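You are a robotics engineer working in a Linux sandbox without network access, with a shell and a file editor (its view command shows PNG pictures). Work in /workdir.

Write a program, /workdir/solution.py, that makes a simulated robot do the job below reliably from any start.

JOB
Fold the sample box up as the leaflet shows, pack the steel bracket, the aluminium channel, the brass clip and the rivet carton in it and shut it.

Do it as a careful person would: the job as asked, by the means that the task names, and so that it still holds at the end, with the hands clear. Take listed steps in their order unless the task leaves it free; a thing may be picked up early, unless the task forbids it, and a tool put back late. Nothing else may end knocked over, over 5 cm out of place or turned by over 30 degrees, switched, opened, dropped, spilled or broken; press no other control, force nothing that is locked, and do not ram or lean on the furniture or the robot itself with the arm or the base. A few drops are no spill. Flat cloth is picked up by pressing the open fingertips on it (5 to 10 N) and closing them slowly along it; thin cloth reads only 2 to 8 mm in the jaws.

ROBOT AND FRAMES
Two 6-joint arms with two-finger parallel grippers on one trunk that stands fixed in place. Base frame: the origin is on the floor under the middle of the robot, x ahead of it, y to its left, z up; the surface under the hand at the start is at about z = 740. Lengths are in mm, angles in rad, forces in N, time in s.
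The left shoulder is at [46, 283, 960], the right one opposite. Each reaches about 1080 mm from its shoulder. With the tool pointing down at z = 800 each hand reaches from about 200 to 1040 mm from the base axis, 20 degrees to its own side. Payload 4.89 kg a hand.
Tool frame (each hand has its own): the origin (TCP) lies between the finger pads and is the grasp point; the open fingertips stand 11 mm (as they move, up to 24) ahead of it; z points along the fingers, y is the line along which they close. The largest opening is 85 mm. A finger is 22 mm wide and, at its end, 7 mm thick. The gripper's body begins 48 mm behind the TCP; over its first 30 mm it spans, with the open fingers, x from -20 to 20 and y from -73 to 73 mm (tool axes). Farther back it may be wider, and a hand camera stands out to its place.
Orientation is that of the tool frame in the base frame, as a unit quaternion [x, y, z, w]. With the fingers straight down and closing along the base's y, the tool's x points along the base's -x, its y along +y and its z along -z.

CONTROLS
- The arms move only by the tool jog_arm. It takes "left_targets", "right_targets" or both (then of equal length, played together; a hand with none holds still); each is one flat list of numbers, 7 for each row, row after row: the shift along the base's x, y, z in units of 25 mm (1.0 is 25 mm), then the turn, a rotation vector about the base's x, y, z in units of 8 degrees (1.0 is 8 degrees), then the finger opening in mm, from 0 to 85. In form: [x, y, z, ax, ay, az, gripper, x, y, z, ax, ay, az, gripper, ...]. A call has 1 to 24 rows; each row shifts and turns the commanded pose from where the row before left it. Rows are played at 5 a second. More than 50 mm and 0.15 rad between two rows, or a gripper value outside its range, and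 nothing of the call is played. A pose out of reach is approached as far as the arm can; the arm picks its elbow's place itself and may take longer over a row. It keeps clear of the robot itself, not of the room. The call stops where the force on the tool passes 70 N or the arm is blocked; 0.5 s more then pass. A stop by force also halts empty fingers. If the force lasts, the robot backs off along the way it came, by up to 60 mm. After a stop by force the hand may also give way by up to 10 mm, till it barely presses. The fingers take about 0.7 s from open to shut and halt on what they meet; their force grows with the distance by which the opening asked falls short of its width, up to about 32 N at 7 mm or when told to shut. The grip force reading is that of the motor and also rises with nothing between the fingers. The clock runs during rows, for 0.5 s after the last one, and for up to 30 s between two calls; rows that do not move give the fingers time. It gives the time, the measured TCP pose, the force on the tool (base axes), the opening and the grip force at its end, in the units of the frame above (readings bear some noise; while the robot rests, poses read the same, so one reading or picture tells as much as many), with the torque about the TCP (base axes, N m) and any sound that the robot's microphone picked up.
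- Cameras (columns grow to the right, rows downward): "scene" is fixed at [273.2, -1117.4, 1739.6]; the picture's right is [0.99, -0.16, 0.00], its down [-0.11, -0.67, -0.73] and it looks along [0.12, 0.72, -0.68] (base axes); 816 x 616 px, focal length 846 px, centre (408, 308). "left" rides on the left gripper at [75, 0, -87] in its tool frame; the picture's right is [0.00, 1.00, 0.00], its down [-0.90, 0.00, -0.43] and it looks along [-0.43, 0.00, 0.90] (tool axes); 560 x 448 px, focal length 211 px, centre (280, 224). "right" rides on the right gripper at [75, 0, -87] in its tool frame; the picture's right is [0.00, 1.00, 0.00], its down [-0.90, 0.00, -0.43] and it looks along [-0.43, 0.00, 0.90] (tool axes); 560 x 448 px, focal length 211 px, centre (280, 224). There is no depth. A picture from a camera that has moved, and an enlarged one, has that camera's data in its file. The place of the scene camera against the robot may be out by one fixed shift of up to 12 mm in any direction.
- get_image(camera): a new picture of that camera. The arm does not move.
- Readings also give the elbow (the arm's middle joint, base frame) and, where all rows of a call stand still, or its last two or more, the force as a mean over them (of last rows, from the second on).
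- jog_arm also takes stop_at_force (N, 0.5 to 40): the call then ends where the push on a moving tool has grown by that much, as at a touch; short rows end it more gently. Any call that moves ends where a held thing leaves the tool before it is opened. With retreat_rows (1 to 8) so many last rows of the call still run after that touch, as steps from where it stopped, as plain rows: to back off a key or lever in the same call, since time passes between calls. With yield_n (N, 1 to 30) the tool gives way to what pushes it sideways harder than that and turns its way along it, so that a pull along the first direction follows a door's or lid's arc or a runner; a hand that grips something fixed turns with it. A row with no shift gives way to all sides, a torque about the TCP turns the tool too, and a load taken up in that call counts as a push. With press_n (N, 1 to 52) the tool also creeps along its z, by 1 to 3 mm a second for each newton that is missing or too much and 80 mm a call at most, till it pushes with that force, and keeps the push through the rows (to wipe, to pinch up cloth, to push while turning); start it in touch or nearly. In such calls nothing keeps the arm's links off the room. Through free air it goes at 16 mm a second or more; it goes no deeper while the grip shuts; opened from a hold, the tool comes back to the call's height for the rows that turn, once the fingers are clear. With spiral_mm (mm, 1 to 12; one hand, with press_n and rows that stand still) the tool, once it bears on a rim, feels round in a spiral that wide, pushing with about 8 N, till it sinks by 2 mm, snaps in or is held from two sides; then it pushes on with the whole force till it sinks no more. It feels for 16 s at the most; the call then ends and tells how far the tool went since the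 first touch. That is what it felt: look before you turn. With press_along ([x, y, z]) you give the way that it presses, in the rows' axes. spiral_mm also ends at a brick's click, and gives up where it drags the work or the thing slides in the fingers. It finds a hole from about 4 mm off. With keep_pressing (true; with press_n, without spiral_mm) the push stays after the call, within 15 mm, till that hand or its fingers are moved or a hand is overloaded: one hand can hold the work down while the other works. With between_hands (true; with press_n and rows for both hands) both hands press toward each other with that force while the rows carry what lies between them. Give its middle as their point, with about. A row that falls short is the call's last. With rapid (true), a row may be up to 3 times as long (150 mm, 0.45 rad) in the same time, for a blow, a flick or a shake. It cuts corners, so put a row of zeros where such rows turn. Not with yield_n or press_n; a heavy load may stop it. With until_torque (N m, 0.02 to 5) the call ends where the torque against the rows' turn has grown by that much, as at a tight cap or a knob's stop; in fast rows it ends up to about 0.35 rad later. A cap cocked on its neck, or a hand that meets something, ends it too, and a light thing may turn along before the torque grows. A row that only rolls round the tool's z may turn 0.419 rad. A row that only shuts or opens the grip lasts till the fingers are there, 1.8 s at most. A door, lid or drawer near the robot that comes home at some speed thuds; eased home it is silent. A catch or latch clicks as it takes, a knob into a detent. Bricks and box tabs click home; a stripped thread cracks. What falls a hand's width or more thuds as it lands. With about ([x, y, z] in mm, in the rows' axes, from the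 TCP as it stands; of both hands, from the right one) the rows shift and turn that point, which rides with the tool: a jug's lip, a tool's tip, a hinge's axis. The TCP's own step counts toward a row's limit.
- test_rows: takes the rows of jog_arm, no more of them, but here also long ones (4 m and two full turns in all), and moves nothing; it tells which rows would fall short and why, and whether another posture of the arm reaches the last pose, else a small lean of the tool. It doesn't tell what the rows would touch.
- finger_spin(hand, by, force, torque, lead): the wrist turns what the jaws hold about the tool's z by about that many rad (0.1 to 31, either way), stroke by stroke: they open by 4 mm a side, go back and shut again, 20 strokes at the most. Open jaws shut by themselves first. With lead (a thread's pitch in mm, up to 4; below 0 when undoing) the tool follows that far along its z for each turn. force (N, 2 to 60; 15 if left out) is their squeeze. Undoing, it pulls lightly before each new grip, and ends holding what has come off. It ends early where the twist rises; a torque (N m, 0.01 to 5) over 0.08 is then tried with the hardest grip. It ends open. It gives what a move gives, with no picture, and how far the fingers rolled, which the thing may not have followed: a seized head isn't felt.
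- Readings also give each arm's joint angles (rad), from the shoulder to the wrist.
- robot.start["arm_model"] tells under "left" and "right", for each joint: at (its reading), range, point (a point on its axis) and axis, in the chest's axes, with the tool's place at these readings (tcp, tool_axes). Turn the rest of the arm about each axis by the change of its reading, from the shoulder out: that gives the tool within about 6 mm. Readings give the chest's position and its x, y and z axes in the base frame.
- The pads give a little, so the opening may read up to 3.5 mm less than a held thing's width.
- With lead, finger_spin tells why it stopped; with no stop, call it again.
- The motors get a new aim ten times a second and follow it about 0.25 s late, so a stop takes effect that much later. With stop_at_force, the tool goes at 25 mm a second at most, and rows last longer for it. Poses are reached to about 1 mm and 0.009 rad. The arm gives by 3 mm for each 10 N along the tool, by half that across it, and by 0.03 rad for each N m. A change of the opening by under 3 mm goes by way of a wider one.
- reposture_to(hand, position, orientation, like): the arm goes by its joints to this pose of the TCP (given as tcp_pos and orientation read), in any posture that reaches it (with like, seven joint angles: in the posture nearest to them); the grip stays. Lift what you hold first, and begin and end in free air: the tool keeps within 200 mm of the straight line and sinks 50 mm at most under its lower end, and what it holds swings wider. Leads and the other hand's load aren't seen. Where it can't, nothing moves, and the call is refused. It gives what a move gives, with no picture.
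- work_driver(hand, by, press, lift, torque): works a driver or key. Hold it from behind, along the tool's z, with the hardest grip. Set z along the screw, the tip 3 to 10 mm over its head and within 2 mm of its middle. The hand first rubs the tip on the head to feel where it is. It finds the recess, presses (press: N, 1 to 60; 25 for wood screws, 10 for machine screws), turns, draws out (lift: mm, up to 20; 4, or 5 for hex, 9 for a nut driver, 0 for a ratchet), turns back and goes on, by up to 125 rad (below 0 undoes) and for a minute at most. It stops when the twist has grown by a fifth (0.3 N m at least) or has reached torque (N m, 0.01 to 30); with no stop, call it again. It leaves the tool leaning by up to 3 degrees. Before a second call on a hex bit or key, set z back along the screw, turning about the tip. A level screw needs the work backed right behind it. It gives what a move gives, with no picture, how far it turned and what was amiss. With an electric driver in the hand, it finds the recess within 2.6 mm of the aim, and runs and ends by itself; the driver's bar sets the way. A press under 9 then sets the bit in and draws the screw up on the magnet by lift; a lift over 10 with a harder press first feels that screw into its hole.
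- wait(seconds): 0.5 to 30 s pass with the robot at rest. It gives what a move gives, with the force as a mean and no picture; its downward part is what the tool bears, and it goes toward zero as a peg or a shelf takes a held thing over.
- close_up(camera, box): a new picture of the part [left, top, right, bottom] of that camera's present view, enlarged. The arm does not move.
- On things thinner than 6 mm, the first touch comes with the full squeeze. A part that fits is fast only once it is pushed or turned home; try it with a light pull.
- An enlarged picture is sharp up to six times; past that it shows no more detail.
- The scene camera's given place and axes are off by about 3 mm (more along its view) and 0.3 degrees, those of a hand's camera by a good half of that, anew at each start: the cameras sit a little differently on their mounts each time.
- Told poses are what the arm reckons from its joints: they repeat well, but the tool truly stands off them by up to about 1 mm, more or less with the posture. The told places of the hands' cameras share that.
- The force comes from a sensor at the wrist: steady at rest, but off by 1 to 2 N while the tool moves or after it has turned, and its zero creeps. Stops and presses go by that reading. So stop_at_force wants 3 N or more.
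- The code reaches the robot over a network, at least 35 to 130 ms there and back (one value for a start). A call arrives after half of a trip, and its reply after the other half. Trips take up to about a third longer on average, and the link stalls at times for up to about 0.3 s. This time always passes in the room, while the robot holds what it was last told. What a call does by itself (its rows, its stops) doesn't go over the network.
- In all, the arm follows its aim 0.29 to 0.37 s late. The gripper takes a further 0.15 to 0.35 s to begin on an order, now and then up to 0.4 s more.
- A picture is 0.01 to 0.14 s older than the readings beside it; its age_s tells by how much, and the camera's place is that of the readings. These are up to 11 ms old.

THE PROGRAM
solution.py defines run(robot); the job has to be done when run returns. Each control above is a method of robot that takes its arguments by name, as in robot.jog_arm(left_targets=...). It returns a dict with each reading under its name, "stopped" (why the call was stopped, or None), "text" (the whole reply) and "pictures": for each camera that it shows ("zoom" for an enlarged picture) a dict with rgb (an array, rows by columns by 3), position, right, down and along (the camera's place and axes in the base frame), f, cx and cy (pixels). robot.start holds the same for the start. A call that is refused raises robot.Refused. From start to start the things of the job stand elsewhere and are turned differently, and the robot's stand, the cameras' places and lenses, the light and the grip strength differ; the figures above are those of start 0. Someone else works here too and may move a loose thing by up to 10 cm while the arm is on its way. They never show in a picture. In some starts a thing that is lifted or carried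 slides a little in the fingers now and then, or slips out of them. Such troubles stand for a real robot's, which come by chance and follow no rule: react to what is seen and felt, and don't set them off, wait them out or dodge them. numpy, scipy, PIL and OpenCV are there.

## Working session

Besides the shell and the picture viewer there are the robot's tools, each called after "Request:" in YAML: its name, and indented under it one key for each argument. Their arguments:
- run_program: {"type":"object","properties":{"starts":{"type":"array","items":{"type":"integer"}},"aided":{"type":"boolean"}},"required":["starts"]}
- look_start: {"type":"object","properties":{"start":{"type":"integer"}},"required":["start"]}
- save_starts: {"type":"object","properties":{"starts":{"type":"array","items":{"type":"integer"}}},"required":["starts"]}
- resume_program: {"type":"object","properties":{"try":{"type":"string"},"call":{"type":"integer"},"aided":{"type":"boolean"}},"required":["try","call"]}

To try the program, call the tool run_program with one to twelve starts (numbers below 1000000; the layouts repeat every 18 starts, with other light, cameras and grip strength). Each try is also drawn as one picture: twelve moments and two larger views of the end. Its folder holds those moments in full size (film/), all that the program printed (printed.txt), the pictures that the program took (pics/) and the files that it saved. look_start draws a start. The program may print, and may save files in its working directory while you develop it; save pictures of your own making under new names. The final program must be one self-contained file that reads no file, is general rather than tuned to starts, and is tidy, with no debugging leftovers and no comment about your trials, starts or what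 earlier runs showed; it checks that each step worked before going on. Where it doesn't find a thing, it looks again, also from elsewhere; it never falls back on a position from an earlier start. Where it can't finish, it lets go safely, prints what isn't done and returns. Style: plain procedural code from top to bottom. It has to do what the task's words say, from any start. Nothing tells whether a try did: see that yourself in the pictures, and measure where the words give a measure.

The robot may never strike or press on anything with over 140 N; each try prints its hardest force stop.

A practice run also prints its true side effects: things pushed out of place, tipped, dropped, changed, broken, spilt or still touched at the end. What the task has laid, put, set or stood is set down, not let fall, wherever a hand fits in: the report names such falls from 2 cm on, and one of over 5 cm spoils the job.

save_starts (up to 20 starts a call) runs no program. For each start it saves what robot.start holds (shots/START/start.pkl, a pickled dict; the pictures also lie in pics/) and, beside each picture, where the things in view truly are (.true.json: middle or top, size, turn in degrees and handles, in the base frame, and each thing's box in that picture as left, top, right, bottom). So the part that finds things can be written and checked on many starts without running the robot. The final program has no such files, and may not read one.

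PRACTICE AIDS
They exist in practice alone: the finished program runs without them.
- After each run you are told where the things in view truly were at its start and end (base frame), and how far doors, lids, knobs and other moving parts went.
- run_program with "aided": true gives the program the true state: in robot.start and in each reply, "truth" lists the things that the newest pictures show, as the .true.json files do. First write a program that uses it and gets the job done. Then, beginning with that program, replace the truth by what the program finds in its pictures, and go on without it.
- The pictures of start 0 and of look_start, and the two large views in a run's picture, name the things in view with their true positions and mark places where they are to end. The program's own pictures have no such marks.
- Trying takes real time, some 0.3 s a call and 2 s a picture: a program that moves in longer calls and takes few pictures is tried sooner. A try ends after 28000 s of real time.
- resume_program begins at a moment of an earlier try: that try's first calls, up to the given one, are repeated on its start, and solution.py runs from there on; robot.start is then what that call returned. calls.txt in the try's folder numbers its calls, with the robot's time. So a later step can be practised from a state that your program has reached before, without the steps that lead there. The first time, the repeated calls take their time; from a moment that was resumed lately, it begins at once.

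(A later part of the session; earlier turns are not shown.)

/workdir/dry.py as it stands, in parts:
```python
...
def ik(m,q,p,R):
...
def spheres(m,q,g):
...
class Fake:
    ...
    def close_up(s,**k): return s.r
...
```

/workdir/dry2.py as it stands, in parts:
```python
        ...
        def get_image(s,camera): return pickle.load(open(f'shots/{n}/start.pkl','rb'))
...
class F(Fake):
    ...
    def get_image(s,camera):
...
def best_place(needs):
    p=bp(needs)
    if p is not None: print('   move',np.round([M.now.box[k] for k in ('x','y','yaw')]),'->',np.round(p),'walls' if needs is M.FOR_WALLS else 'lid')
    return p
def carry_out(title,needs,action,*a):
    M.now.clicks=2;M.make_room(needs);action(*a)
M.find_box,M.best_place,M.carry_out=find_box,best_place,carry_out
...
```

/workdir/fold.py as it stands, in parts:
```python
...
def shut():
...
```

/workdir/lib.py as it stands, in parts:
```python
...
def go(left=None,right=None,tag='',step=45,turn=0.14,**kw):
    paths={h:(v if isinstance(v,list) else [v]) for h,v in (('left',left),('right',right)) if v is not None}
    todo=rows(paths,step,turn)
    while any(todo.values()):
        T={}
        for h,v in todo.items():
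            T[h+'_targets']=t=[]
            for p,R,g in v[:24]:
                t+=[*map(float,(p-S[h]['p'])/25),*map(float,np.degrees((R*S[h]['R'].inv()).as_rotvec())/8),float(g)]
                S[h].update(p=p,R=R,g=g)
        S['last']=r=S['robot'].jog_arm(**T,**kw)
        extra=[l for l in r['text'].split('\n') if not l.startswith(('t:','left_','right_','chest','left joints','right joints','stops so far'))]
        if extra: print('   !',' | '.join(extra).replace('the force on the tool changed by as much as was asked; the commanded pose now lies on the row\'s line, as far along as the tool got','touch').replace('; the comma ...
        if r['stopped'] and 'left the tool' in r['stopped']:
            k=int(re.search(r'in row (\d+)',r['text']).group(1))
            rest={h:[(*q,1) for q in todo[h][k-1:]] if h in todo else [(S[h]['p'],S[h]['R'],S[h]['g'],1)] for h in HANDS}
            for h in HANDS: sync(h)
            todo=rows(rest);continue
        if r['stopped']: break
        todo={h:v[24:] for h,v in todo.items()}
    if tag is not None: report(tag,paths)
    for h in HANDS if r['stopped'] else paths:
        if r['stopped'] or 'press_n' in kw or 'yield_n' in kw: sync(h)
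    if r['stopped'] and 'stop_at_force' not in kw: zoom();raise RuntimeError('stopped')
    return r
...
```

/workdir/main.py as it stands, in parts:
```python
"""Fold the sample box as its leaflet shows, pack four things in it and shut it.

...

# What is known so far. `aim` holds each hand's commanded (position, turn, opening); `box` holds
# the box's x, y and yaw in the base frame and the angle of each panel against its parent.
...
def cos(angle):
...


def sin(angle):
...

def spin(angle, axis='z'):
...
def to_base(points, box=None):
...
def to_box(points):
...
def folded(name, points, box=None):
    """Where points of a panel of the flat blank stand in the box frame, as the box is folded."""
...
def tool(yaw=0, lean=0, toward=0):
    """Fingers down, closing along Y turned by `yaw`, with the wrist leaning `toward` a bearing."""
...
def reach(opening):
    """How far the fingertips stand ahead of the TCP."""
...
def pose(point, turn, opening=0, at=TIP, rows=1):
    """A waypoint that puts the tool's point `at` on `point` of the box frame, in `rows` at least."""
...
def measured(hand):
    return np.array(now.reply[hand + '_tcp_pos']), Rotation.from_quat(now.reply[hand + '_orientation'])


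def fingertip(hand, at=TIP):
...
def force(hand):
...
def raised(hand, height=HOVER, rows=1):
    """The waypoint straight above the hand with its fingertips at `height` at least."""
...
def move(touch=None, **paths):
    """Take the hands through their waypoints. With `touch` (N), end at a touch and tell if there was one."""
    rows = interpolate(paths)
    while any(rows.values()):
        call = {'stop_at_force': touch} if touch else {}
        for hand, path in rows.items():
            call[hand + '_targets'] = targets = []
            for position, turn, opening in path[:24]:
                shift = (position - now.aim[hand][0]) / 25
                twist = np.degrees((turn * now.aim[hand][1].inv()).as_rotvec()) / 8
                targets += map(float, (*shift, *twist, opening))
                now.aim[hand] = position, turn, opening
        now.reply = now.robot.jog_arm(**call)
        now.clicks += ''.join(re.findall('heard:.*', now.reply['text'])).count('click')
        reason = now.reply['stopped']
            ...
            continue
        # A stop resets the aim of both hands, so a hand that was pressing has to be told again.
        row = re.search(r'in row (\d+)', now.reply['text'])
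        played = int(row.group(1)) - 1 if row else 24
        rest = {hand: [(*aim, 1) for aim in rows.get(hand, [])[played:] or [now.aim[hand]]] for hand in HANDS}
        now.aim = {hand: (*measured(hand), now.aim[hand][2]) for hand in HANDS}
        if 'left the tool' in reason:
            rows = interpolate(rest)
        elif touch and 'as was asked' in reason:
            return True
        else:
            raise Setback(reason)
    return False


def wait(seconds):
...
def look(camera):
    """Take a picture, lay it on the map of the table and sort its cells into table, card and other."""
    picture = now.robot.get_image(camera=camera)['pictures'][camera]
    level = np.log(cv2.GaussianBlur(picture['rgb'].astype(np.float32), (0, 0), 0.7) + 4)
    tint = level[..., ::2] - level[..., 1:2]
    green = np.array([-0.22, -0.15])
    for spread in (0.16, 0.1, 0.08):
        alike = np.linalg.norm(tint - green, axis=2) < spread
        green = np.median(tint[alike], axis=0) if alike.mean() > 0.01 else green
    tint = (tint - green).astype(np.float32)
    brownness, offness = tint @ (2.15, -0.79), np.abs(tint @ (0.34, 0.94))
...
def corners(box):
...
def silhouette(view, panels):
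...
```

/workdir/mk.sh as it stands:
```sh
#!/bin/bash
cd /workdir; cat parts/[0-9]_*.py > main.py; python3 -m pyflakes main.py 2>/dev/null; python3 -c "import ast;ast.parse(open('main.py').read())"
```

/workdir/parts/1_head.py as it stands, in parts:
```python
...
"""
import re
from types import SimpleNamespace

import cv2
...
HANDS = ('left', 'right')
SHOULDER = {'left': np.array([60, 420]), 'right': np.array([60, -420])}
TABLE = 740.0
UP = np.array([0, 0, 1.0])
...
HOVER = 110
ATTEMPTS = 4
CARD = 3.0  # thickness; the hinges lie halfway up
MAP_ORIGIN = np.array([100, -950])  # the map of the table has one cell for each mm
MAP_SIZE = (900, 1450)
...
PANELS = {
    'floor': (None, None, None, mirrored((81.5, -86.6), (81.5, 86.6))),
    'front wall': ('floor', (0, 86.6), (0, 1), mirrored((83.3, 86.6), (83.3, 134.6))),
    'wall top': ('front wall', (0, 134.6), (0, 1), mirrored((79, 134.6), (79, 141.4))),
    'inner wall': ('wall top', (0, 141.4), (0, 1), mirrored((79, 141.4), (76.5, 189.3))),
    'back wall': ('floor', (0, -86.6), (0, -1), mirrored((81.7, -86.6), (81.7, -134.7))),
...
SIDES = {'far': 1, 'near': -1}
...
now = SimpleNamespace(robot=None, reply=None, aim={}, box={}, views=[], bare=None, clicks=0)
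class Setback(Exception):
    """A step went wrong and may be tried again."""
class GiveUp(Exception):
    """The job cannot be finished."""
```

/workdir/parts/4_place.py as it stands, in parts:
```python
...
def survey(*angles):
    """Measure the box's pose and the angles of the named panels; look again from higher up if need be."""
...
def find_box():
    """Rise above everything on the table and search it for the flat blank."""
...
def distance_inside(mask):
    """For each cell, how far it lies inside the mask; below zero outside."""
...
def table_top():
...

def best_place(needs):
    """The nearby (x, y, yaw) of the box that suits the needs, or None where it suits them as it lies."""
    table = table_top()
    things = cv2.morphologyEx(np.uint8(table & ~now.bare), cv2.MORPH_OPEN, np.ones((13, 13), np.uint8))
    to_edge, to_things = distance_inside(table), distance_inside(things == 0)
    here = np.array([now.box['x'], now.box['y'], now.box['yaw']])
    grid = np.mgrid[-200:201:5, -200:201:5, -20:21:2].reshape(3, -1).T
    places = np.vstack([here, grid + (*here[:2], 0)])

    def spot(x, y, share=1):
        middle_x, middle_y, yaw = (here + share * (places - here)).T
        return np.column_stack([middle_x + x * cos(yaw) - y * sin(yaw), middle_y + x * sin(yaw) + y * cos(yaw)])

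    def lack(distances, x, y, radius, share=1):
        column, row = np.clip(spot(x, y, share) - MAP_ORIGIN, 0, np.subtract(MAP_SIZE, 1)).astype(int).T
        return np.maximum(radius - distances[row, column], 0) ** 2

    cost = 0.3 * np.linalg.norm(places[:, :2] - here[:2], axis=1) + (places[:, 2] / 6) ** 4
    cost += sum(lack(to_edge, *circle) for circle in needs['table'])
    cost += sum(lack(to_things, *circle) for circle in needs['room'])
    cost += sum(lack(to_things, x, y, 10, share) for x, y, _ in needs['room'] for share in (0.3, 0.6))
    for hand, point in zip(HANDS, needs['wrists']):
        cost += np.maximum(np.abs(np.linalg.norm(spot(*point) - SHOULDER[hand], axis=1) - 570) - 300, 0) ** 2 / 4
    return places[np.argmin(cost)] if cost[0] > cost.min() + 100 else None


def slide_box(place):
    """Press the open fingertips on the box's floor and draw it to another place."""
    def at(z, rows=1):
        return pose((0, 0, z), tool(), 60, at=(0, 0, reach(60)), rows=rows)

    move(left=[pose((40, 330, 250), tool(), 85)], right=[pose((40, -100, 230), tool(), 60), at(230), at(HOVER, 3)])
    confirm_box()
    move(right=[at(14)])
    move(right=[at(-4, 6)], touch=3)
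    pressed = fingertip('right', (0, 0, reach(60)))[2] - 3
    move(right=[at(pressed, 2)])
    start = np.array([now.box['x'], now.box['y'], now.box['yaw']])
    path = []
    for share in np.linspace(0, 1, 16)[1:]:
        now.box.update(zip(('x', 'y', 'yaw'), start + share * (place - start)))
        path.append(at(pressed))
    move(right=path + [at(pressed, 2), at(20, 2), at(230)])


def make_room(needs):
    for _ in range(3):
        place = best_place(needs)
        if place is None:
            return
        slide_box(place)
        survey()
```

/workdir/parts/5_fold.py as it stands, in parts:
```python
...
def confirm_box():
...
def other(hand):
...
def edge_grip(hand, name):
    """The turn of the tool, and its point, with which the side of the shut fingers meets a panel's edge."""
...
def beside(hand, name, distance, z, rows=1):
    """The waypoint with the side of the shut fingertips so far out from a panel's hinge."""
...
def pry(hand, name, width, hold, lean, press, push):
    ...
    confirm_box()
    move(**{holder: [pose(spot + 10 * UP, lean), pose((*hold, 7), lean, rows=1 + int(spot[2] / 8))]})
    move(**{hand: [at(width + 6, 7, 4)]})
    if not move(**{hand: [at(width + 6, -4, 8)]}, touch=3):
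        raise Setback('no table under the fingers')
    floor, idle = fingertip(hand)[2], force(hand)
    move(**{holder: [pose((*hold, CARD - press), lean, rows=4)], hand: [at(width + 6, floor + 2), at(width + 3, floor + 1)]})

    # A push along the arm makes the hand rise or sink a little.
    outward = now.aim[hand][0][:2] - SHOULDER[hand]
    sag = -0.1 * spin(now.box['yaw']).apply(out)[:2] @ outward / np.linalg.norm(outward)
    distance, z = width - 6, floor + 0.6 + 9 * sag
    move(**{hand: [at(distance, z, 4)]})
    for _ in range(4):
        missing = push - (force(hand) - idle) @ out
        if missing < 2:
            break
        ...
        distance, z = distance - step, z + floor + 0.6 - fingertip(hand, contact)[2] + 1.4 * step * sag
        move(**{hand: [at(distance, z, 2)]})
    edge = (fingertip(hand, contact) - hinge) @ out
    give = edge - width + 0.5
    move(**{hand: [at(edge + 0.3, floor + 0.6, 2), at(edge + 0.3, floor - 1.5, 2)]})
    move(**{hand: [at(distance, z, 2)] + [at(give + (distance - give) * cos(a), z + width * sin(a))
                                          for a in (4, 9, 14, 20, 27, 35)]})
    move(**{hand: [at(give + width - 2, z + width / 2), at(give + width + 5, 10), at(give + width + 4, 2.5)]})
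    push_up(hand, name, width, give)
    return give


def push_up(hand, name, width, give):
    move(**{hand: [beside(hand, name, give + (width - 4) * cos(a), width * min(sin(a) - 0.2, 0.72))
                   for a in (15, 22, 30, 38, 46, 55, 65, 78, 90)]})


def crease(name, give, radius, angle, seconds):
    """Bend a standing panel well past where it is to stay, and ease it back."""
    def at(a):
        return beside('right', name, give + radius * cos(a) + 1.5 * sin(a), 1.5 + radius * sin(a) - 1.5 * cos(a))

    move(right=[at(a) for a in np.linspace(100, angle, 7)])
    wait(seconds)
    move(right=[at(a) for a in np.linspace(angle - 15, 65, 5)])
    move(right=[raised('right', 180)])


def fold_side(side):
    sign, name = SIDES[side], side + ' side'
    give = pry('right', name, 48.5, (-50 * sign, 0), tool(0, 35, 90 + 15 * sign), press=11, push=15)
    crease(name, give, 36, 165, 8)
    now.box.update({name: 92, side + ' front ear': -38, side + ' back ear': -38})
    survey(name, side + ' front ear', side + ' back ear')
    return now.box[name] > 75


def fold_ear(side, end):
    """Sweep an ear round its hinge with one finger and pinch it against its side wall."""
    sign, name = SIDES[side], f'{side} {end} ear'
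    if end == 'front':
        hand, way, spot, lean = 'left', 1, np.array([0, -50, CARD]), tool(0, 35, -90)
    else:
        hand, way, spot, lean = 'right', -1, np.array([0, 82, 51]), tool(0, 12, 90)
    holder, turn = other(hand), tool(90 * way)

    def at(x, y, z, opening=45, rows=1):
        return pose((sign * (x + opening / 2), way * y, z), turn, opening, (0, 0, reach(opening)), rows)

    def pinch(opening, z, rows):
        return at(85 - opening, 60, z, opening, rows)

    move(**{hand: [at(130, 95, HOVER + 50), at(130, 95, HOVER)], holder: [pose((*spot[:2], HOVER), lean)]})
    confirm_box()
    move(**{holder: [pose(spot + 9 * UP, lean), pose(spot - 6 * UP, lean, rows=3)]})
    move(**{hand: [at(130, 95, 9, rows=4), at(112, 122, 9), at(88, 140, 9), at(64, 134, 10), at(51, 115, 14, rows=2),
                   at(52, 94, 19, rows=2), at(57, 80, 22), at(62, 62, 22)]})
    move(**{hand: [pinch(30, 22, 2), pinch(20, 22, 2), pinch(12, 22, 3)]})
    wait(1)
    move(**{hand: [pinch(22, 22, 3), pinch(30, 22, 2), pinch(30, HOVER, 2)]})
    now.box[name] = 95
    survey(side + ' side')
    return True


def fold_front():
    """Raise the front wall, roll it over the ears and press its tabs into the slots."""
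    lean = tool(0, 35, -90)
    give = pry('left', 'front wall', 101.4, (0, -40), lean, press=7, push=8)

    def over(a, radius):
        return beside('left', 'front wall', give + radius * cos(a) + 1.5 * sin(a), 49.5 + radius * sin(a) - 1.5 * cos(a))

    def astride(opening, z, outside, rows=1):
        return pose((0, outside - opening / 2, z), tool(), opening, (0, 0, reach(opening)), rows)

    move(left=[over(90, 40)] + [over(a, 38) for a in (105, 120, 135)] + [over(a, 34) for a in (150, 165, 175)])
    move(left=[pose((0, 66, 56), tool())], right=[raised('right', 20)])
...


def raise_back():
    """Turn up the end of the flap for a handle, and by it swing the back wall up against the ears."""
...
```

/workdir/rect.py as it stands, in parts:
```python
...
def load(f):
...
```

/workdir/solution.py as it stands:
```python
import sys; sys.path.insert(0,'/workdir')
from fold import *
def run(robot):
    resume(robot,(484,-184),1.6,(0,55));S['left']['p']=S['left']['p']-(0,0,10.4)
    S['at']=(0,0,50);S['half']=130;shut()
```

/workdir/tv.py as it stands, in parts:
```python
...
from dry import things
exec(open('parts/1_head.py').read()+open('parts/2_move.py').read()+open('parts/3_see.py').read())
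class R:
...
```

View /workdir/shots/1/pics/000_scene.png

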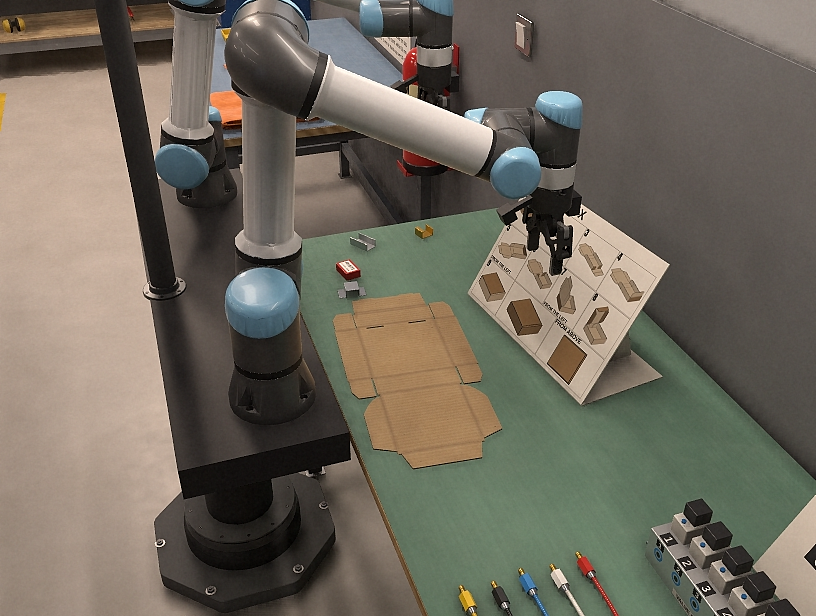

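```bash
cd /workdir && python3 - <<'E'
import re
s=open('parts/4_place.py').read()
a=s.index('def best_place');b=s.index('def slide_box')
s=s[:a]+'''def box_outline():
    """Points round the box as seen from straight above, in the box frame."""
    above = SimpleNamespace(eye=np.array([0, 0, 1e6]))
    cells = cv2.findContours(silhouette(above, corners(now.box)), cv2.RETR_EXTERNAL, cv2.CHAIN_APPROX_NONE)[0]
    return [to_box((*cell + MAP_ORIGIN, TABLE))[:2] for cell in np.vstack(cells)[::25, 0]]


def best_place(steps):
    """The (x, y, yaw) of the box that best suits the first of the steps, or None if it lies well enough."""
    table = table_top()
    things = cv2.morphologyEx(np.uint8(table & ~now.bare), cv2.MORPH_OPEN, np.ones((13, 13), np.uint8))
    to_edge, to_things = distance_inside(table), distance_inside(things == 0)
    here = np.array([now.box['x'], now.box['y'], now.box['yaw']])
    places = np.vstack([here, np.mgrid[-180:181:6, -180:181:10, -18:19:3].reshape(3, -1).T + (*here[:2], 0)])
    stages = [here + share * (places - here) for share in (0.3, 0.6, 1)]
    stages = [(stage[:, 0], stage[:, 1], cos(stage[:, 2]), sin(stage[:, 2])) for stage in stages]

    def spot(point, stage=-1):
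        x, y, c, s = stages[stage]
        return np.column_stack([x + point[0] * c - point[1] * s, y + point[0] * s + point[1] * c])

    def lack(distances, point, radius, stage=-1):
        column, row = np.clip(spot(point, stage) - MAP_ORIGIN, 0, np.subtract(MAP_SIZE, 1)).astype(int).T
        return np.maximum(radius - distances[row, column], 0) ** 2

    cost = 0.3 * np.linalg.norm(places[:, :2] - here[:2], axis=1) + (places[:, 2] / 6) ** 4
    for point in box_outline():
        cost += lack(to_edge, point, 5) / 10 + lack(to_things, point, 15)
        cost += lack(to_things, point, 3, 0) + lack(to_things, point, 3, 1)
    for step in steps:
        strain = sum(lack(to_things, (x, y), radius) for x, y, radius in step.room)
        for hand, point in zip(HANDS, step.hands):
            stretch = np.linalg.norm(spot(point) - SHOULDER[hand], axis=1)
            beyond = np.max([REACH[0] - stretch, stretch - REACH[1], NEAREST_X - spot(point)[:, 0]], axis=0)
            strain = strain + lack(to_edge, point, 22) + np.maximum(beyond, 0) ** 2
        cost += strain if step is steps[0] else np.minimum(strain / 20, 30)
    return places[np.argmin(cost)] if cost[0] > cost.min() + 100 else None


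'''+s[b:]
s=s.replace('def make_room(needs)','def make_room(steps)').replace('best_place(needs)','best_place(steps)')
open('parts/4_place.py','w').write(s)

s=open('parts/1_head.py').read()
s=s.replace("TABLE = 740.0","REACH = (265, 880)  # level distance of a wrist from its shoulder\nNEAREST_X = 240  # keeps a low hand off the robot's stand\nTABLE = 740.0")
s=s.replace("import re\n","import re\nfrom collections import namedtuple\n")
open('parts/1_head.py','w').write(s)

s=open('parts/5_fold.py').read()
a=s.index('def pry');b=s.index('    # A push along')
s=s[:a]+'''def pin(hand, name, width, spot, lean):
    """Bring a hand over a panel's edge and lay the other hand's fingertips on `spot` of the parent panel."""
    holder, top = other(hand), folded(PANELS[name][0], (*spot, CARD))
    hover = HOVER + 1.5 * top[2]
    move(**{hand: [beside(hand, name, width + 6, z) for z in (hover + 60, hover)],
            holder: [pose((*top[:2], z), lean) for z in (hover + 60, hover)]})
    confirm_box()
    move(**{holder: [pose(top + 10 * UP, lean), pose((*spot, 5), lean, rows=1 + int(top[2] / 8))]})
    move(**{hand: [beside(hand, name, width + 6, 7, rows=4)]})


def pry(hand, name, width, spot, lean, press, push):
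    """Break the crease of a panel that lies on the table, and return how far the box gave way.

    The other hand pins the parent panel at `spot`, aiming `press` mm into it. The fingers push on
    the panel's edge with `push` newtons, lift it by friction and end on the table in front of it.
    """
    hinge, out = (np.array([*vector, 0]) for vector in PANELS[name][1:3])
    contact = edge_grip(hand, name)[1]

    def at(distance, z, rows=1):
        return beside(hand, name, distance, z, rows)

    pin(hand, name, width, spot, lean)
    if not move(**{hand: [at(width + 6, -4, 8)]}, touch=3):
        raise Setback('no table under the fingers')
    floor, idle = fingertip(hand)[2], force(hand)
    move(**{hand: [at(width + 6, floor + 2), at(width + 3, floor + 1)],
            other(hand): [pose((*spot, CARD - press), lean, rows=4)]})

'''+s[b:]
s=s.replace("    push_up(hand, name, width, give)\n    return give","    return give")
s=s.replace("def push_up(hand, name, width, give):","def push_up(hand, name, width, give, angle=90):\n    \"\"\"Get under a panel's raised edge and push the panel up to `angle`.\"\"\"").replace("for a in (15, 22, 30, 38, 46, 55, 65, 78, 90)]})","for a in (15, 22, 30, 38, 46, 55, 65, 78, 90) if a <= angle]})")
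s=s.replace("    move(right=[at(a) for a in np.linspace(angle - 15, 65, 5)])\n    move(right=[raised('right', 180)])","    move(right=[at(a) for a in np.linspace(angle - 15, angle - 100, 5)])\n    move(right=[raised('right', 80)])")
s=s.replace("    crease(name, give, 36, 165, 8)","    push_up('right', name, 48.5, give)\n    crease(name, give, 36, 165, 8)")
s=s.replace("    move(left=[over(90, 40)]","    push_up('left', 'front wall', 101.4, give)\n    move(left=[over(90, 40)]")
s=s.replace("at(130, 95, HOVER + 50), at(130, 95, HOVER)","at(124, 93, HOVER + 50), at(124, 93, HOVER)").replace("at(130, 95, 9, rows=4)","at(124, 93, 9, rows=4)")
a=s.index('def raise_back')
s=s[:a]+'''def swing_lid(top, back):
    """Pinch the flap, swing the back wall up to `top` by it, ease it down to `back` and let go."""
    lean = tool(0, 45, 90)
    start = now.box['back wall'] + 0.8 * now.box['lid']

    def on_flap(angle, opening=0, away=0, rows=1):
        bend = 48 - angle / 4
        box = {**now.box, 'back wall': angle, 'lid': 0, 'flap': bend}
        point = folded('flap', (0, -313, -3.5 if opening else 1.5), box) + away * np.array([0, -cos(angle), sin(angle)])
        return pose(point, tool(0, 90 - bend - angle, -90), opening, (0, -opening / 2, reach(opening)), rows)

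    move(left=[pose((-81.5, 0, HOVER), lean)], right=[pose((0, -370, 200), tool(0, 30, -90), 46)])
    move(right=[on_flap(start + 15, 46, 50)])
    confirm_box()
    move(left=[pose((-81.5, 0, 57), lean), pose((-81.5, 0, 41), lean, rows=3)], right=[on_flap(start, 46, 50, 3)])
    move(right=[on_flap(start, opening, rows=3) for opening in (46, 30, 15, 0, 0)])
    move(right=[on_flap(angle) for angle in np.linspace(start + 3, top, 14)])
    wait(1)
    move(right=[on_flap(angle) for angle in np.linspace(top - 5, back, 14)])
    move(right=[on_flap(20), on_flap(20, 15, rows=2), on_flap(20, 46, rows=3), on_flap(20, 46, 60, 3)])
    move(right=[raised('right', 220)])
    now.box.update({'back wall': 15, 'lid': 0, 'flap': 30})
    survey('back wall', 'lid')


def raise_back():
    """Turn up the flap just enough for a handle, and by it fold the back wall up against the ears."""
    if now.box['back wall'] < 5:
        give = pry('right', 'flap', 40, (0, -190), tool(0, 30, 90), press=13, push=17)
        push_up('right', 'flap', 40, give, 65)
        move(right=[beside('right', 'flap', 50, 25)])
        now.box['flap'] = 30
        survey()
    swing_lid(93, 5)
    return now.box['back wall'] >= 5


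def fold_wing(side):
    sign, name = SIDES[side], side + ' wing'
    give = pry('right', name, 40.2, (-42 * sign, -222), tool(0, 37, 90 + 15 * sign), press=14, push=17)
    push_up('right', name, 40.2, give)
    crease(name, give, 28, 174, 2)
    now.box[name] = 95
    survey(name, 'back wall', 'lid')
    return now.box[name] > 75


def fold_flap():
    """Crease the flap only so far that it will still spring against the front wall and hold the lid."""
    spot, lean = (0, -190), tool(0, 30, 90)
    pin('right', 'flap', 46, spot, lean)
    move(left=[pose((*spot, CARD - 10), lean, rows=4)], right=[beside('right', 'flap', 46, 3.5)])
    push_up('right', 'flap', 40, -2)
    crease('flap', -2, 28, 100, 1)
    now.box['flap'] = 53
    survey('flap', 'back wall', 'lid')
    return True


'''
s=s.replace("np.linspace(angle - 15, angle - 100, 5)","np.linspace(angle - 15, 0.4 * angle, 5)")
open('parts/5_fold.py','w').write(s)
E
cat > parts/7_run.py <<'E'
# ---------------------------------------------------------------- the job

# `hands` are the places (X, Y) that are hardest to reach for the left and the right hand;
# `room` lists circles (X, Y, radius) that have to be free of other things.
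Step = namedtuple('Step', 'title action arguments hands room')
STEPS = [
    Step('fold up the far side', fold_side, ['far'], [(-90, 150), (146, 0)], [(130, 0, 85)]),
    Step('fold up the near side', fold_side, ['near'], [(90, 150), (-146, 0)], [(-140, 0, 30), (80, 65, 65)]),
    Step('fold in the far front ear', fold_ear, ['far', 'front'], [(147, 93), (0, -200)], [(120, 105, 72)]),
    Step('fold in the near front ear', fold_ear, ['near', 'front'], [(-147, 93), (0, -200)], [(-120, 105, 72)]),
    Step('fold and lock the front wall', fold_front, [], [(0, 204), (0, -200)], [(0, 195, 36)]),
    Step('fold in the far back ear', fold_ear, ['far', 'back'], [(0, 130), (147, -93)], [(120, -105, 72)]),
    Step('fold in the near back ear', fold_ear, ['near', 'back'], [(0, 130), (-147, -93)], [(-120, -105, 72)]),
    Step('fold up the back wall', raise_back, [], [(0, -57), (0, -354)], [(0, -370, 70)]),
    Step('fold in the far wing', fold_wing, ['far'], [(-83, -67), (134, -228)], [(115, -228, 87)]),
    Step('fold in the near wing', fold_wing, ['near'], [(83, -67), (-134, -228)], [(-128, -228, 30), (75, -155, 65)]),
    Step('fold in the flap', fold_flap, [], [(0, -57), (0, -360)], [(0, -360, 50)]),
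]


def carry_out(steps):
    """Do the first of the steps, trying again while it has not worked."""
    step = steps[0]
    for _ in range(ATTEMPTS):
        try:
            make_room(steps)
            if step.action(*step.arguments):
                return
            print(f'Could not {step.title} yet.')
        except Setback as setback:
            print(f'Setback while trying to {step.title}: {setback}')
            survey()
    raise GiveUp(f'could not {step.title}')


def run(robot):
    now.robot, now.reply, now.clicks = robot, robot.start, 0
    now.aim = {hand: (*measured(hand), 85) for hand in HANDS}
    steps = list(STEPS)
    try:
        find_box()
        survey()
        while steps:
            carry_out(steps)
            steps.pop(0)
        print('The box is folded, packed and shut.')
    except (GiveUp, Setback, robot.Refused) as reason:
        print(f'Stopped: {reason}. Not done:', ', '.join(step.title for step in steps))
E
./mk.sh
python3 - <<'E'
s=open('dry2.py').read()
s=s.replace("'walls' if needs is M.FOR_WALLS else 'lid'","needs[0].title").replace("def carry_out(title,needs,action,*a):\n    M.now.clicks=2;M.make_room(needs);action(*a)","def carry_out(s):\n    M.now.clicks=2;M.make_room(s);s[0].action(*s[0].arguments)")
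open('dry2.py','w').write(s)
E
cat > d.sh <<'E'
export OMP_NUM_THREADS=1
(python3 dry2.py 0 1 2 3 4 5 6 7 8 > /tmp/a.txt 2>&1 &  python3 dry2.py 9 10 11 12 13 14 15 16 17 > /tmp/b.txt 2>&1; wait); cat /tmp/a.txt /tmp/b.txt | grep -v -E "^The box|^ *\{\}" | sed 's/\. */ /g; s/fold \(in\|up\) the//'
E
time bash d.sh
```

```text
0 edge 221 268
   move [ 460 -190 2 ] -> [ 412 -240 9 ]  far side
   move [ 412 -240 9 ] -> [ 448 -220 3 ]  near back ear
    {'arms': (-11, 'crease:511<fold_side:521')}
1 edge 169 223
   move [ 351 -284 -6 ] -> [ 399 -264 -9 ]  near side
   move [ 399 -264 -9 ] -> [ 369 -314 9 ]  far front ear
   move [ 369 -314 9 ] -> [ 381 -314 -6 ]  near front ear
   move [ 381 -314 -6 ] -> [ 417 -174 -9 ]  near back ear
   move [ 417 -174 -9 ] -> [ 423 -254 6 ]  near wing
    {'arms': (-11, 'crease:511<fold_side:521'), 'leaf': (9, 'pry:476<fold_wing:621')}
2 edge 244 276
   move [ 388 -233 17 ] -> [ 400 -273 -6 ]  far side
   move [ 400 -273 -6 ] -> [ 442 -253 3 ]  near side
   move [ 442 -253 3 ] -> [ 400 -273 9 ]  far front ear
   move [ 400 -273 9 ] -> [ 454 -253 0 ]  near front ear
    {'arms': (-11, 'crease:511<fold_side:521'), 'leaf': (8, 'fold_ear:545')}
3 edge 279 224
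   move [ 493 -188 -23 ] -> [ 493 -188 0 ]  far side
    {'arms': (-11, 'crease:511<fold_side:521')}
4 edge 375 273
   move [ 586 -156 12 ] -> [ 586 -156 0 ]  far wing
    {'arms': (-11, 'crease:511<fold_side:521')}
5 edge 330 273
   move [ 511 -214 -6 ] -> [ 499 -194 -6 ]  far wing
   move [ 499 -194 -6 ] -> [ 499 -194 0 ]  near wing
    {'arms': (-11, 'crease:511<fold_side:521')}
6 edge 337 178
   move [ 519 -273 -7 ] -> [ 489 -233 6 ]  near wing
    {'arms': (-11, 'crease:511<fold_side:521')}
7 edge 286 176
   move [ 507 -268 25 ] -> [ 501 -288 -6 ]  far side
   move [ 501 -288 -6 ] -> [ 465 -248 3 ]  near wing
    {'arms': (-11, 'crease:511<fold_side:521')}
8 edge 243 317
   move [442 -80 -1 ] -> [442 -70 -6 ]  far wing
    {'arms': (-10, 'crease:511<fold_side:521')}
9 edge 290 268
   move [ 430 -210 33 ] -> [ 460 -210 6 ]  far side
    {'arms': (-11, 'crease:511<fold_side:521')}
10 edge 242 371
   move [458 -70 -1 ] -> [446 -80 3 ]  far side
    {'arms': (-10, 'crease:511<fold_side:521')}
11 edge 175 327
   move [ 360 -126 -1 ] -> [ 390 -126 -3 ]  near side
   move [ 390 -126 -3 ] -> [ 426 -116 6 ]  near wing
    {'arms': (-10, 'crease:511<fold_side:521')}
12 edge 329 327
   move [496 -86 -27 ] -> [ 478 -136 0 ]  far side
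   move [ 478 -136 0 ] -> [ 496 -136 -3 ]  near side
    {'arms': (-10, 'crease:511<fold_side:521')}
13 edge 182 326
   move [ 434 -122 2 ] -> [ 446 -122 0 ]  near front ear
    {'arms': (-10, 'crease:511<fold_side:521')}
14 edge 284 224
   move [ 424 -263 -19 ] -> [ 466 -243 -3 ]  far side
    {'arms': (-11, 'crease:511<fold_side:521')}
15 edge 385 270
   move [ 503 -185 16 ] -> [ 551 -205 6 ]  far side
   move [ 551 -205 6 ] -> [ 569 -175 3 ]  near back ear
    {'arms': (-11, 'crease:511<fold_side:521')}
16 edge 275 221
   move [ 421 -242 -5 ] -> [ 451 -232 3 ]  near side
    {'arms': (-11, 'crease:511<fold_side:521')}
17 edge 279 282
    {'arms': (-11, 'crease:511<fold_side:521')}
real	2m5.004s
user	4m5.356s
sys	0m1.355s
```

```bash
cd /workdir && python3 - <<'E'
from dry import *
import main as M
F=Fake(17);M.now.box={**dict.fromkeys(M.PANELS,0),'x':482,'y':-190,'yaw':0}
def sp(h,w):
    q=F.q[h]
    for i in range(5): q,e=ik(F.m[h],q,w[0],w[1].as_matrix())
    S,na=spheres(F.m[h],q,w[2]);return S,na,w
for s,name in ((1,'far side'),(-1,'near side')):
  for yaw,lean,tw in ((0,35,15),(15,35,15),(0,35,25),(0,40,15),(0,40,20),(-15,35,15)):
    A,na,wa=sp('left',M.pose((-50*s,0,3),M.tool(yaw*s,lean,90+tw*s)));B,nb,wb=sp('right',M.beside('right',name,-34,12))
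    D=cdist(A[:,:3],B[:,:3])-A[:,3:]-B[:,3];i,j=np.unravel_index(D.argmin(),D.shape)
    print(name,yaw,lean,tw,round(D.min()),np.round(wa[1].inv().apply(A[i,:3]-wa[0])),A[i,3],np.round(wb[1].inv().apply(B[j,:3]-wb[0])),B[j,3])
E
sed -n 511p main.py
```

```text
far side 0 35 15 10 [-80.   0. -98.] 25.0 [  0.  47. -74.] 18.0
far side 15 35 15 0 [  0. -47. -74.] 18.0 [ 80.  -0. -98.] 25.0
far side 0 35 25 19 [  0. -47. -74.] 18.0 [ 80.  -0. -98.] 25.0
far side 0 40 15 16 [  0. -47. -74.] 18.0 [ 80.  -0. -98.] 25.0
far side 0 40 20 20 [  0. -47. -74.] 18.0 [ 80.  -0. -98.] 25.0
far side -15 35 15 10 [-80.   0. -98.] 25.0 [  0.  47. -74.] 18.0
near side 0 35 15 10 [ 80.   0. -98.] 25.0 [  0.  47. -74.] 18.0
near side 15 35 15 0 [  0. -47. -74.] 18.0 [-80.  -0. -98.] 25.0
near side 0 35 25 19 [  0. -47. -74.] 18.0 [-80.  -0. -98.] 25.0
near side 0 40 15 16 [  0. -47. -74.] 18.0 [-80.  -0. -98.] 25.0
near side 0 40 20 20 [  0. -47. -74.] 18.0 [-80.  -0. -98.] 25.0
near side -15 35 15 10 [ 80.   0. -98.] 25.0 [  0.  47. -74.] 18.0
    move(right=[at(a) for a in np.linspace(100, angle, 7)])
```

```bash
cd /workdir && sed -i 's/tool(0, 35, 90 + 15 \* sign), press=11/tool(0, 36, 90 + 19 * sign), press=11/' parts/5_fold.py && ./mk.sh && cat > dev.py <<'E'
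"dev wrapper: loads main.py, logs moves and truth"
import sys,inspect,pickle,json,types,traceback,numpy as np
M=types.ModuleType('main');exec(compile(open('/workdir/main.py').read(),'main.py','exec'),M.__dict__)
LOG=open('log.txt','w');T={};A={};SNAP=[];N=[0]
def f(v): return '('+','.join(f'{x:.1f}' for x in v)+')'
def log(*a): print(*a,file=LOG,flush=True)
def where(): return '<'.join(f'{s.function}:{s.lineno}' for s in inspect.stack(0) if s.filename=='main.py' and s.function not in('move','wait','look','run','carry_out','<listcomp>'))
def say(*a): log('SAY',*a);print(*a)
M.print=say
def short(n): return n[11:].replace('left','far').replace('right','near').replace('lid wing','wing').replace('lid flap','flap')
def truth(r):
    s=''
    for t in r.get('truth',[]):
        T[t['name']]=t
        if 'now' in t and t['name'].startswith('sample box'):
            k=short(t['name'])
            if abs(t['now']-A.get(k,0))>1.2: s+=f" {k}={t['now']:.0f};";A[k]=t['now']
    if s: log('   T',s)
class Robot:
    def __init__(s,r): s.r=r;s.start=r.start;s.Refused=r.Refused
    def __getattr__(s,k):
        def call(**kw):
            r=getattr(s.r,k)(**kw);N[0]+=1
            if k in('jog_arm','wait'):
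                t=f"{N[0]} t{r['t']:.0f} {where()}"
                for h in M.HANDS:
                    if k=='wait' or h+'_targets' in kw:
                        R=M.spin(-M.now.box['yaw']);p=np.array(r[h+'_tcp_pos']);tip=p+M.Rotation.from_quat(r[h+'_orientation']).apply(M.TIP)
                        t+=f" {h[0]}{f(M.to_box(tip))} e{f(R.apply(p-M.now.aim[h][0]))} F{f(R.apply(r[h+'_ft_force']))} g{r[h+'_opening']}"
                log(t)
                x=[l for l in r['text'].split('\n') if not l.startswith(('t:','left_','right_','chest','left joints','right joints','stops so far'))]
                if x and 'as was asked' not in r['text']: log('   !',' | '.join(x)[:300])
            elif 'pictures' in r: log(N[0],'pic',kw['camera'],where());truth(r)
            return r
        return call
chart=M.chart
def chart2():
    chart();b=M.now.box;t=T.get('sample box');s=f"SURVEY {N[0]} box({b['x']:.0f},{b['y']:.0f},{b['yaw']:.1f})"
    if t: s+=f" err({b['x']-t['centre'][0]:.1f},{b['y']-t['centre'][1]:.1f},{(b['yaw']-t['yaw'])%360-180:.1f}) tilt{t['tilt']} "+' '.join(f'{k}:{b[k]:.0f}/{v:.0f}' for k,v in A.items() if abs(b[k]-v)>4)
    else: s+=' '+' '.join(f'{k}:{v:.0f}' for k,v in b.items() if k in M.PANELS and (not SNAP or v!=SNAP[-1]['box'][k]))
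    log(s);SNAP.append(dict(n=N[0],box=dict(b),A=dict(A),T=dict(T),clicks=M.now.clicks));json.dump(SNAP,open('snap.json','w'),default=float)
M.chart=chart2
co=M.carry_out
def carry_out(steps): log('STEP',N[0],steps[0].title);co(steps)
M.carry_out=carry_out
def zoom(p=(0,0,20),half=150):
    c=SCENE[0];d=M.to_base(p)-c['position'];z=d@c['along'];u,v=c['cx']+c['f']*(d@c['right'])/z,c['cy']+c['f']*(d@c['down'])/z;k=half*c['f']/z
    M.now.robot.close_up(camera='scene',box=[int(max(0,u-k*1.32)),int(max(0,v-k)),int(min(816,u+k*1.32)),int(min(616,v+k))])
M.zoom=zoom;SCENE=[None]
def run(robot):
    SCENE[0]=robot.start['pictures']['scene']
    try: M.run(Robot(robot))
    except Exception: print(traceback.format_exc()[-900:])
def resume(robot,folder,call,first,last=None):
    "call: the last jog before a survey's pictures"
    snap=[s for s in json.load(open(f'/workdir/runs/{folder}/snap.json')) if s['n']>=call][0]
    SCENE[0]={k:np.array(v) for k,v in json.load(open(f'/workdir/runs/{folder}/pics/000_scene.json')).items()} if __import__('os').path.exists(f'/workdir/runs/{folder}/pics/000_scene.json') else robot.get_image(camera='scene')['pictures']['scene']
    M.STEPS[:]=M.STEPS[first:last]
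    def find_box(): M.now.box=snap['box'];M.now.clicks=snap['clicks'];M.now.bare=np.zeros(M.MAP_SIZE[::-1],bool)
    M.find_box=find_box
    try: M.run(Robot(robot))
    except Exception: print(traceback.format_exc()[-900:])
E
cat > solution.py <<'E'
import sys; sys.path.insert(0,'/workdir')
from dev import run
E
```

```text
(no output)
```

Request:
run_program:
  starts: [17,3]
  aided: true

```text
start 17: the program ran to its end; ended at 487 s after 268 calls; force stops 0; side effects: none; picture: runs/034_start17/film.png
truly, at the start (base frame, mm): sample box middle [482.0, -190.0, 741.0], turned -179.0 degrees; steel bracket middle [505.0, 73.0, 749.0], turned -89.0 degrees; sample box inside top [482.0, -192.0, 743.0], turned -179.0 degrees; aluminium channel middle [327.0, 33.0, 749.0], turned 9.0 degrees; brass clip middle [500.0, 164.0, 749.0], turned -98.0 degrees; rivet carton middle [412.0, 135.0, 749.0], turned 113.0 degrees; sample box left lid wing middle [581.0, -408.0, 741.0], turned to 0.0 degrees (shut 90.0, open 0.0); sample box left back ear middle [589.0, -299.0, 741.0], turned to 0.0 degrees (shut 90.0, open 0.0); sample box lid middle [485.0, -406.0, 741.0], turned to 0.0 degrees (shut 90.0, open 0.0); sample box back wall middle [483.0, -301.0, 741.0], turned to -0.0 degrees (shut 90.0, open 0.0); sample box lid flap middle [486.0, -507.0, 741.0], turned to 0.0 degrees (shut 90.0, open 0.0); sample box left side middle [588.0, -189.0, 741.0], turned to 0.0 degrees (shut 90.0, open 0.0); sample box right lid wing middle [389.0, -411.0, 741.0], turned to 0.0 degrees (shut 90.0, open 0.0); sample box right back ear middle [378.0, -302.0, 741.0], turned to 0.0 degrees (shut 90.0, open 0.0); box leaflet middle [837.0, -92.0,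 873.0], turned -89.0 degrees; sample box inner wall middle [480.0, -25.0, 741.0], turned to 0.0 degrees (shut 90.0, open 0.0)
truly, at the end (base frame, mm): sample box middle [547.0, -321.0, 741.0], turned 169.0 degrees; steel bracket middle [505.0, 73.0, 749.0], turned -89.0 degrees; sample box inside top [547.0, -323.0, 743.0], turned 169.0 degrees; aluminium channel middle [327.0, 33.0, 749.0], turned 9.0 degrees; brass clip middle [500.0, 164.0, 749.0], turned -98.0 degrees; rivet carton middle [412.0, 135.0, 749.0], turned 113.0 degrees; sample box left front ear middle [615.0, -251.0, 767.0], turned to 92.4 degrees (shut 90.0, open 0.0); sample box right front ear middle [511.0, -230.0, 766.0], turned to 92.0 degrees (shut 90.0, open 0.0); sample box front wall middle [569.0, -212.0, 742.0], turned to 0.2 degrees (shut 90.0, open 0.0); sample box wall top middle [574.0, -186.0, 742.0], turned to -0.1 degrees (shut 90.0, open 0.0); sample box lid middle [505.0, -533.0, 742.0], turned to -0.0 degrees (shut 90.0, open 0.0); sample box left lid wing middle [598.0, -555.0, 742.0], turned to 0.2 degrees (shut 90.0, open 0.0); sample box inner wall middle [579.0, -159.0, 742.0], turned to -0.1 degrees (shut 90.0, open 0.0); sample box left side middle [628.0, -337.0, 766.0], turned to 87.1 degrees (shut 90.0, open 0.0); sample box left back ear middle [623.0, -443.0, 765.0], turned to -35.5 degrees (shut 90.0, open 0.0); sample box lid flap middle [485.0, -632.0, 742.0], turned to 0.0 degrees (shut 90.0, open 0.0)
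truly, parts that move: sample box left lid wing turns from 90 (shut) to 0 (open) degrees: 0 at the start, 0 to 0.2 on the way, 0.2 at the end; sample box left back ear turns from 90 (shut) to 0 (open) degrees: 0 at the start, -66.9 to 0.1 on the way, -35.5 at the end; sample box lid turns from 90 (shut) to 0 (open) degrees: 0 at the start, -0.2 to 0 on the way, -0 at the end; sample box back wall turns from 90 (shut) to 0 (open) degrees: -0 at the start, -0 to 0.3 on the way, 0.1 at the end; sample box lid flap turns from 90 (shut) to 0 (open) degrees: 0 at the start, 0 to 0 on the way, 0 at the end; sample box left side turns from 90 (shut) to 0 (open) degrees: 0 at the start, 0 to 157.2 on the way, 87.1 at the end; sample box right lid wing turns from 90 (shut) to 0 (open) degrees: 0 at the start, 0 to 0.2 on the way, 0.2 at the end; sample box right back ear turns from 90 (shut) to 0 (open) degrees: 0 at the start, -71.8 to 0.1 on the way, -39.6 at the end
Could not fold and lock the front wall yet.
Could not fold and lock the front wall yet.
Could not fold and lock the front wall yet.
Could not fold and lock the front wall yet.
Stopped: could not fold and lock the front wall. Not done: fold and lock the front wall, fold in the far back ear, fold in the near back ear, fold up the back wall, fold in the far wing, fold in the near wing, fold in the flap

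start 3: the program ran to its end; ended at 740 s after 421 calls; force stops 0; side effects: none; picture: runs/034_start3/film.png
truly, at the start (base frame, mm): sample box middle [493.0, -188.0, 741.0], turned 157.0 degrees; steel bracket middle [405.0, 54.0, 749.0], turned -130.0 degrees; sample box inside top [492.0, -189.0, 743.0], turned 157.0 degrees; aluminium channel middle [357.0, 146.0, 749.0], turned 73.0 degrees; brass clip middle [326.0, 68.0, 749.0], turned -175.0 degrees; rivet carton middle [597.0, 30.0, 749.0], turned 66.0 degrees; box leaflet middle [815.0, -306.0, 873.0], turned -92.0 degrees; sample box left side middle [590.0, -230.0, 741.0], turned to 0.0 degrees (shut 90.0, open 0.0); sample box left back ear middle [546.0, -331.0, 741.0], turned to 0.0 degrees (shut 90.0, open 0.0); sample box left front ear middle [634.0, -127.0, 741.0], turned to -0.0 degrees (shut 90.0, open 0.0); sample box back wall middle [449.0, -289.0, 741.0], turned to -0.0 degrees (shut 90.0, open 0.0); sample box front wall middle [537.0, -86.0, 741.0], turned to -0.0 degrees (shut 90.0, open 0.0); sample box left lid wing middle [493.0, -427.0, 741.0], turned to 0.0 degrees (shut 90.0, open 0.0); sample box wall top middle [548.0, -61.0, 741.0], turned to -0.0 degrees (shut 90.0, open 0.0); sample box inner wall middle [559.0, -36.0, 741.0], turned to 0.0 degrees (shut 90.0, open 0.0); sample box lid middle [407.0, -386.0, 741.0], turned to 0.0 degrees (shut 90.0, open 0.0)
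truly, at the end (base frame, mm): sample box middle [406.0, -327.0, 741.0], turned -174.0 degrees; steel bracket middle [405.0, 54.0, 749.0], turned -130.0 degrees; sample box inside top [406.0, -329.0, 743.0], turned -174.0 degrees; aluminium channel middle [357.0, 146.0, 749.0], turned 73.0 degrees; brass clip middle [326.0, 68.0, 749.0], turned -175.0 degrees; rivet carton middle [597.0, 30.0, 749.0], turned 66.0 degrees; sample box inner wall middle [395.0, -224.0, 805.0], turned to 20.5 degrees (shut 90.0, open 0.0); sample box wall top middle [394.0, -211.0, 782.0], turned to 51.7 degrees (shut 90.0, open 0.0); sample box left front ear middle [449.0, -239.0, 765.0], turned to 89.8 degrees (shut 90.0, open 0.0); sample box front wall middle [395.0, -226.0, 760.0], turned to 49.8 degrees (shut 90.0, open 0.0); sample box right front ear middle [345.0, -250.0, 765.0], turned to 89.7 degrees (shut 90.0, open 0.0); sample box lid middle [427.0, -543.0, 742.0], turned to -0.0 degrees (shut 90.0, open 0.0); sample box left lid wing middle [523.0, -536.0, 742.0], turned to 0.2 degrees (shut 90.0, open 0.0); sample box left side middle [486.0, -319.0, 766.0], turned to 90.8 degrees (shut 90.0, open 0.0); sample box left back ear middle [513.0, -422.0, 766.0], turned to -38.0 degrees (shut 90.0, open 0.0); sample box lid flap middle [437.0, -643.0, 742.0], turned to 0.0 degrees (shut 90.0, open 0.0)
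truly, parts that move: sample box left side turns from 90 (shut) to 0 (open) degrees: 0 at the start, 0 to 158.1 on the way, 90.8 at the end; sample box left back ear turns from 90 (shut) to 0 (open) degrees: 0 at the start, -69.8 to 0 on the way, -38 at the end; sample box left front ear turns from 90 (shut) to 0 (open) degrees: -0 at the start, -69.8 to 168.2 on the way, 89.8 at the end; sample box back wall turns from 90 (shut) to 0 (open) degrees: -0 at the start, -0 to 0.3 on the way, 0.1 at the end; sample box front wall turns from 90 (shut) to 0 (open) degrees: -0 at the start, -0 to 90.7 on the way, 49.8 at the end; sample box left lid wing turns from 90 (shut) to 0 (open) degrees: 0 at the start, 0 to 0.2 on the way, 0.2 at the end; sample box wall top turns from 90 (shut) to 0 (open) degrees: -0 at the start, -1 to 100.2 on the way, 51.7 at the end; sample box inner wall turns from 90 (shut) to 0 (open) degrees: 0 at the start, -1 to 49 on the way, 20.5 at the end
Could not fold and lock the front wall yet.
Could not fold and lock the front wall yet.
Could not fold and lock the front wall yet.
Could not fold and lock the front wall yet.
Stopped: could not fold and lock the front wall. Not done: fold and lock the front wall, fold in the far back ear, fold in the near back ear, fold up the back wall, fold in the far wing, fold in the near wing, fold in the flap
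```

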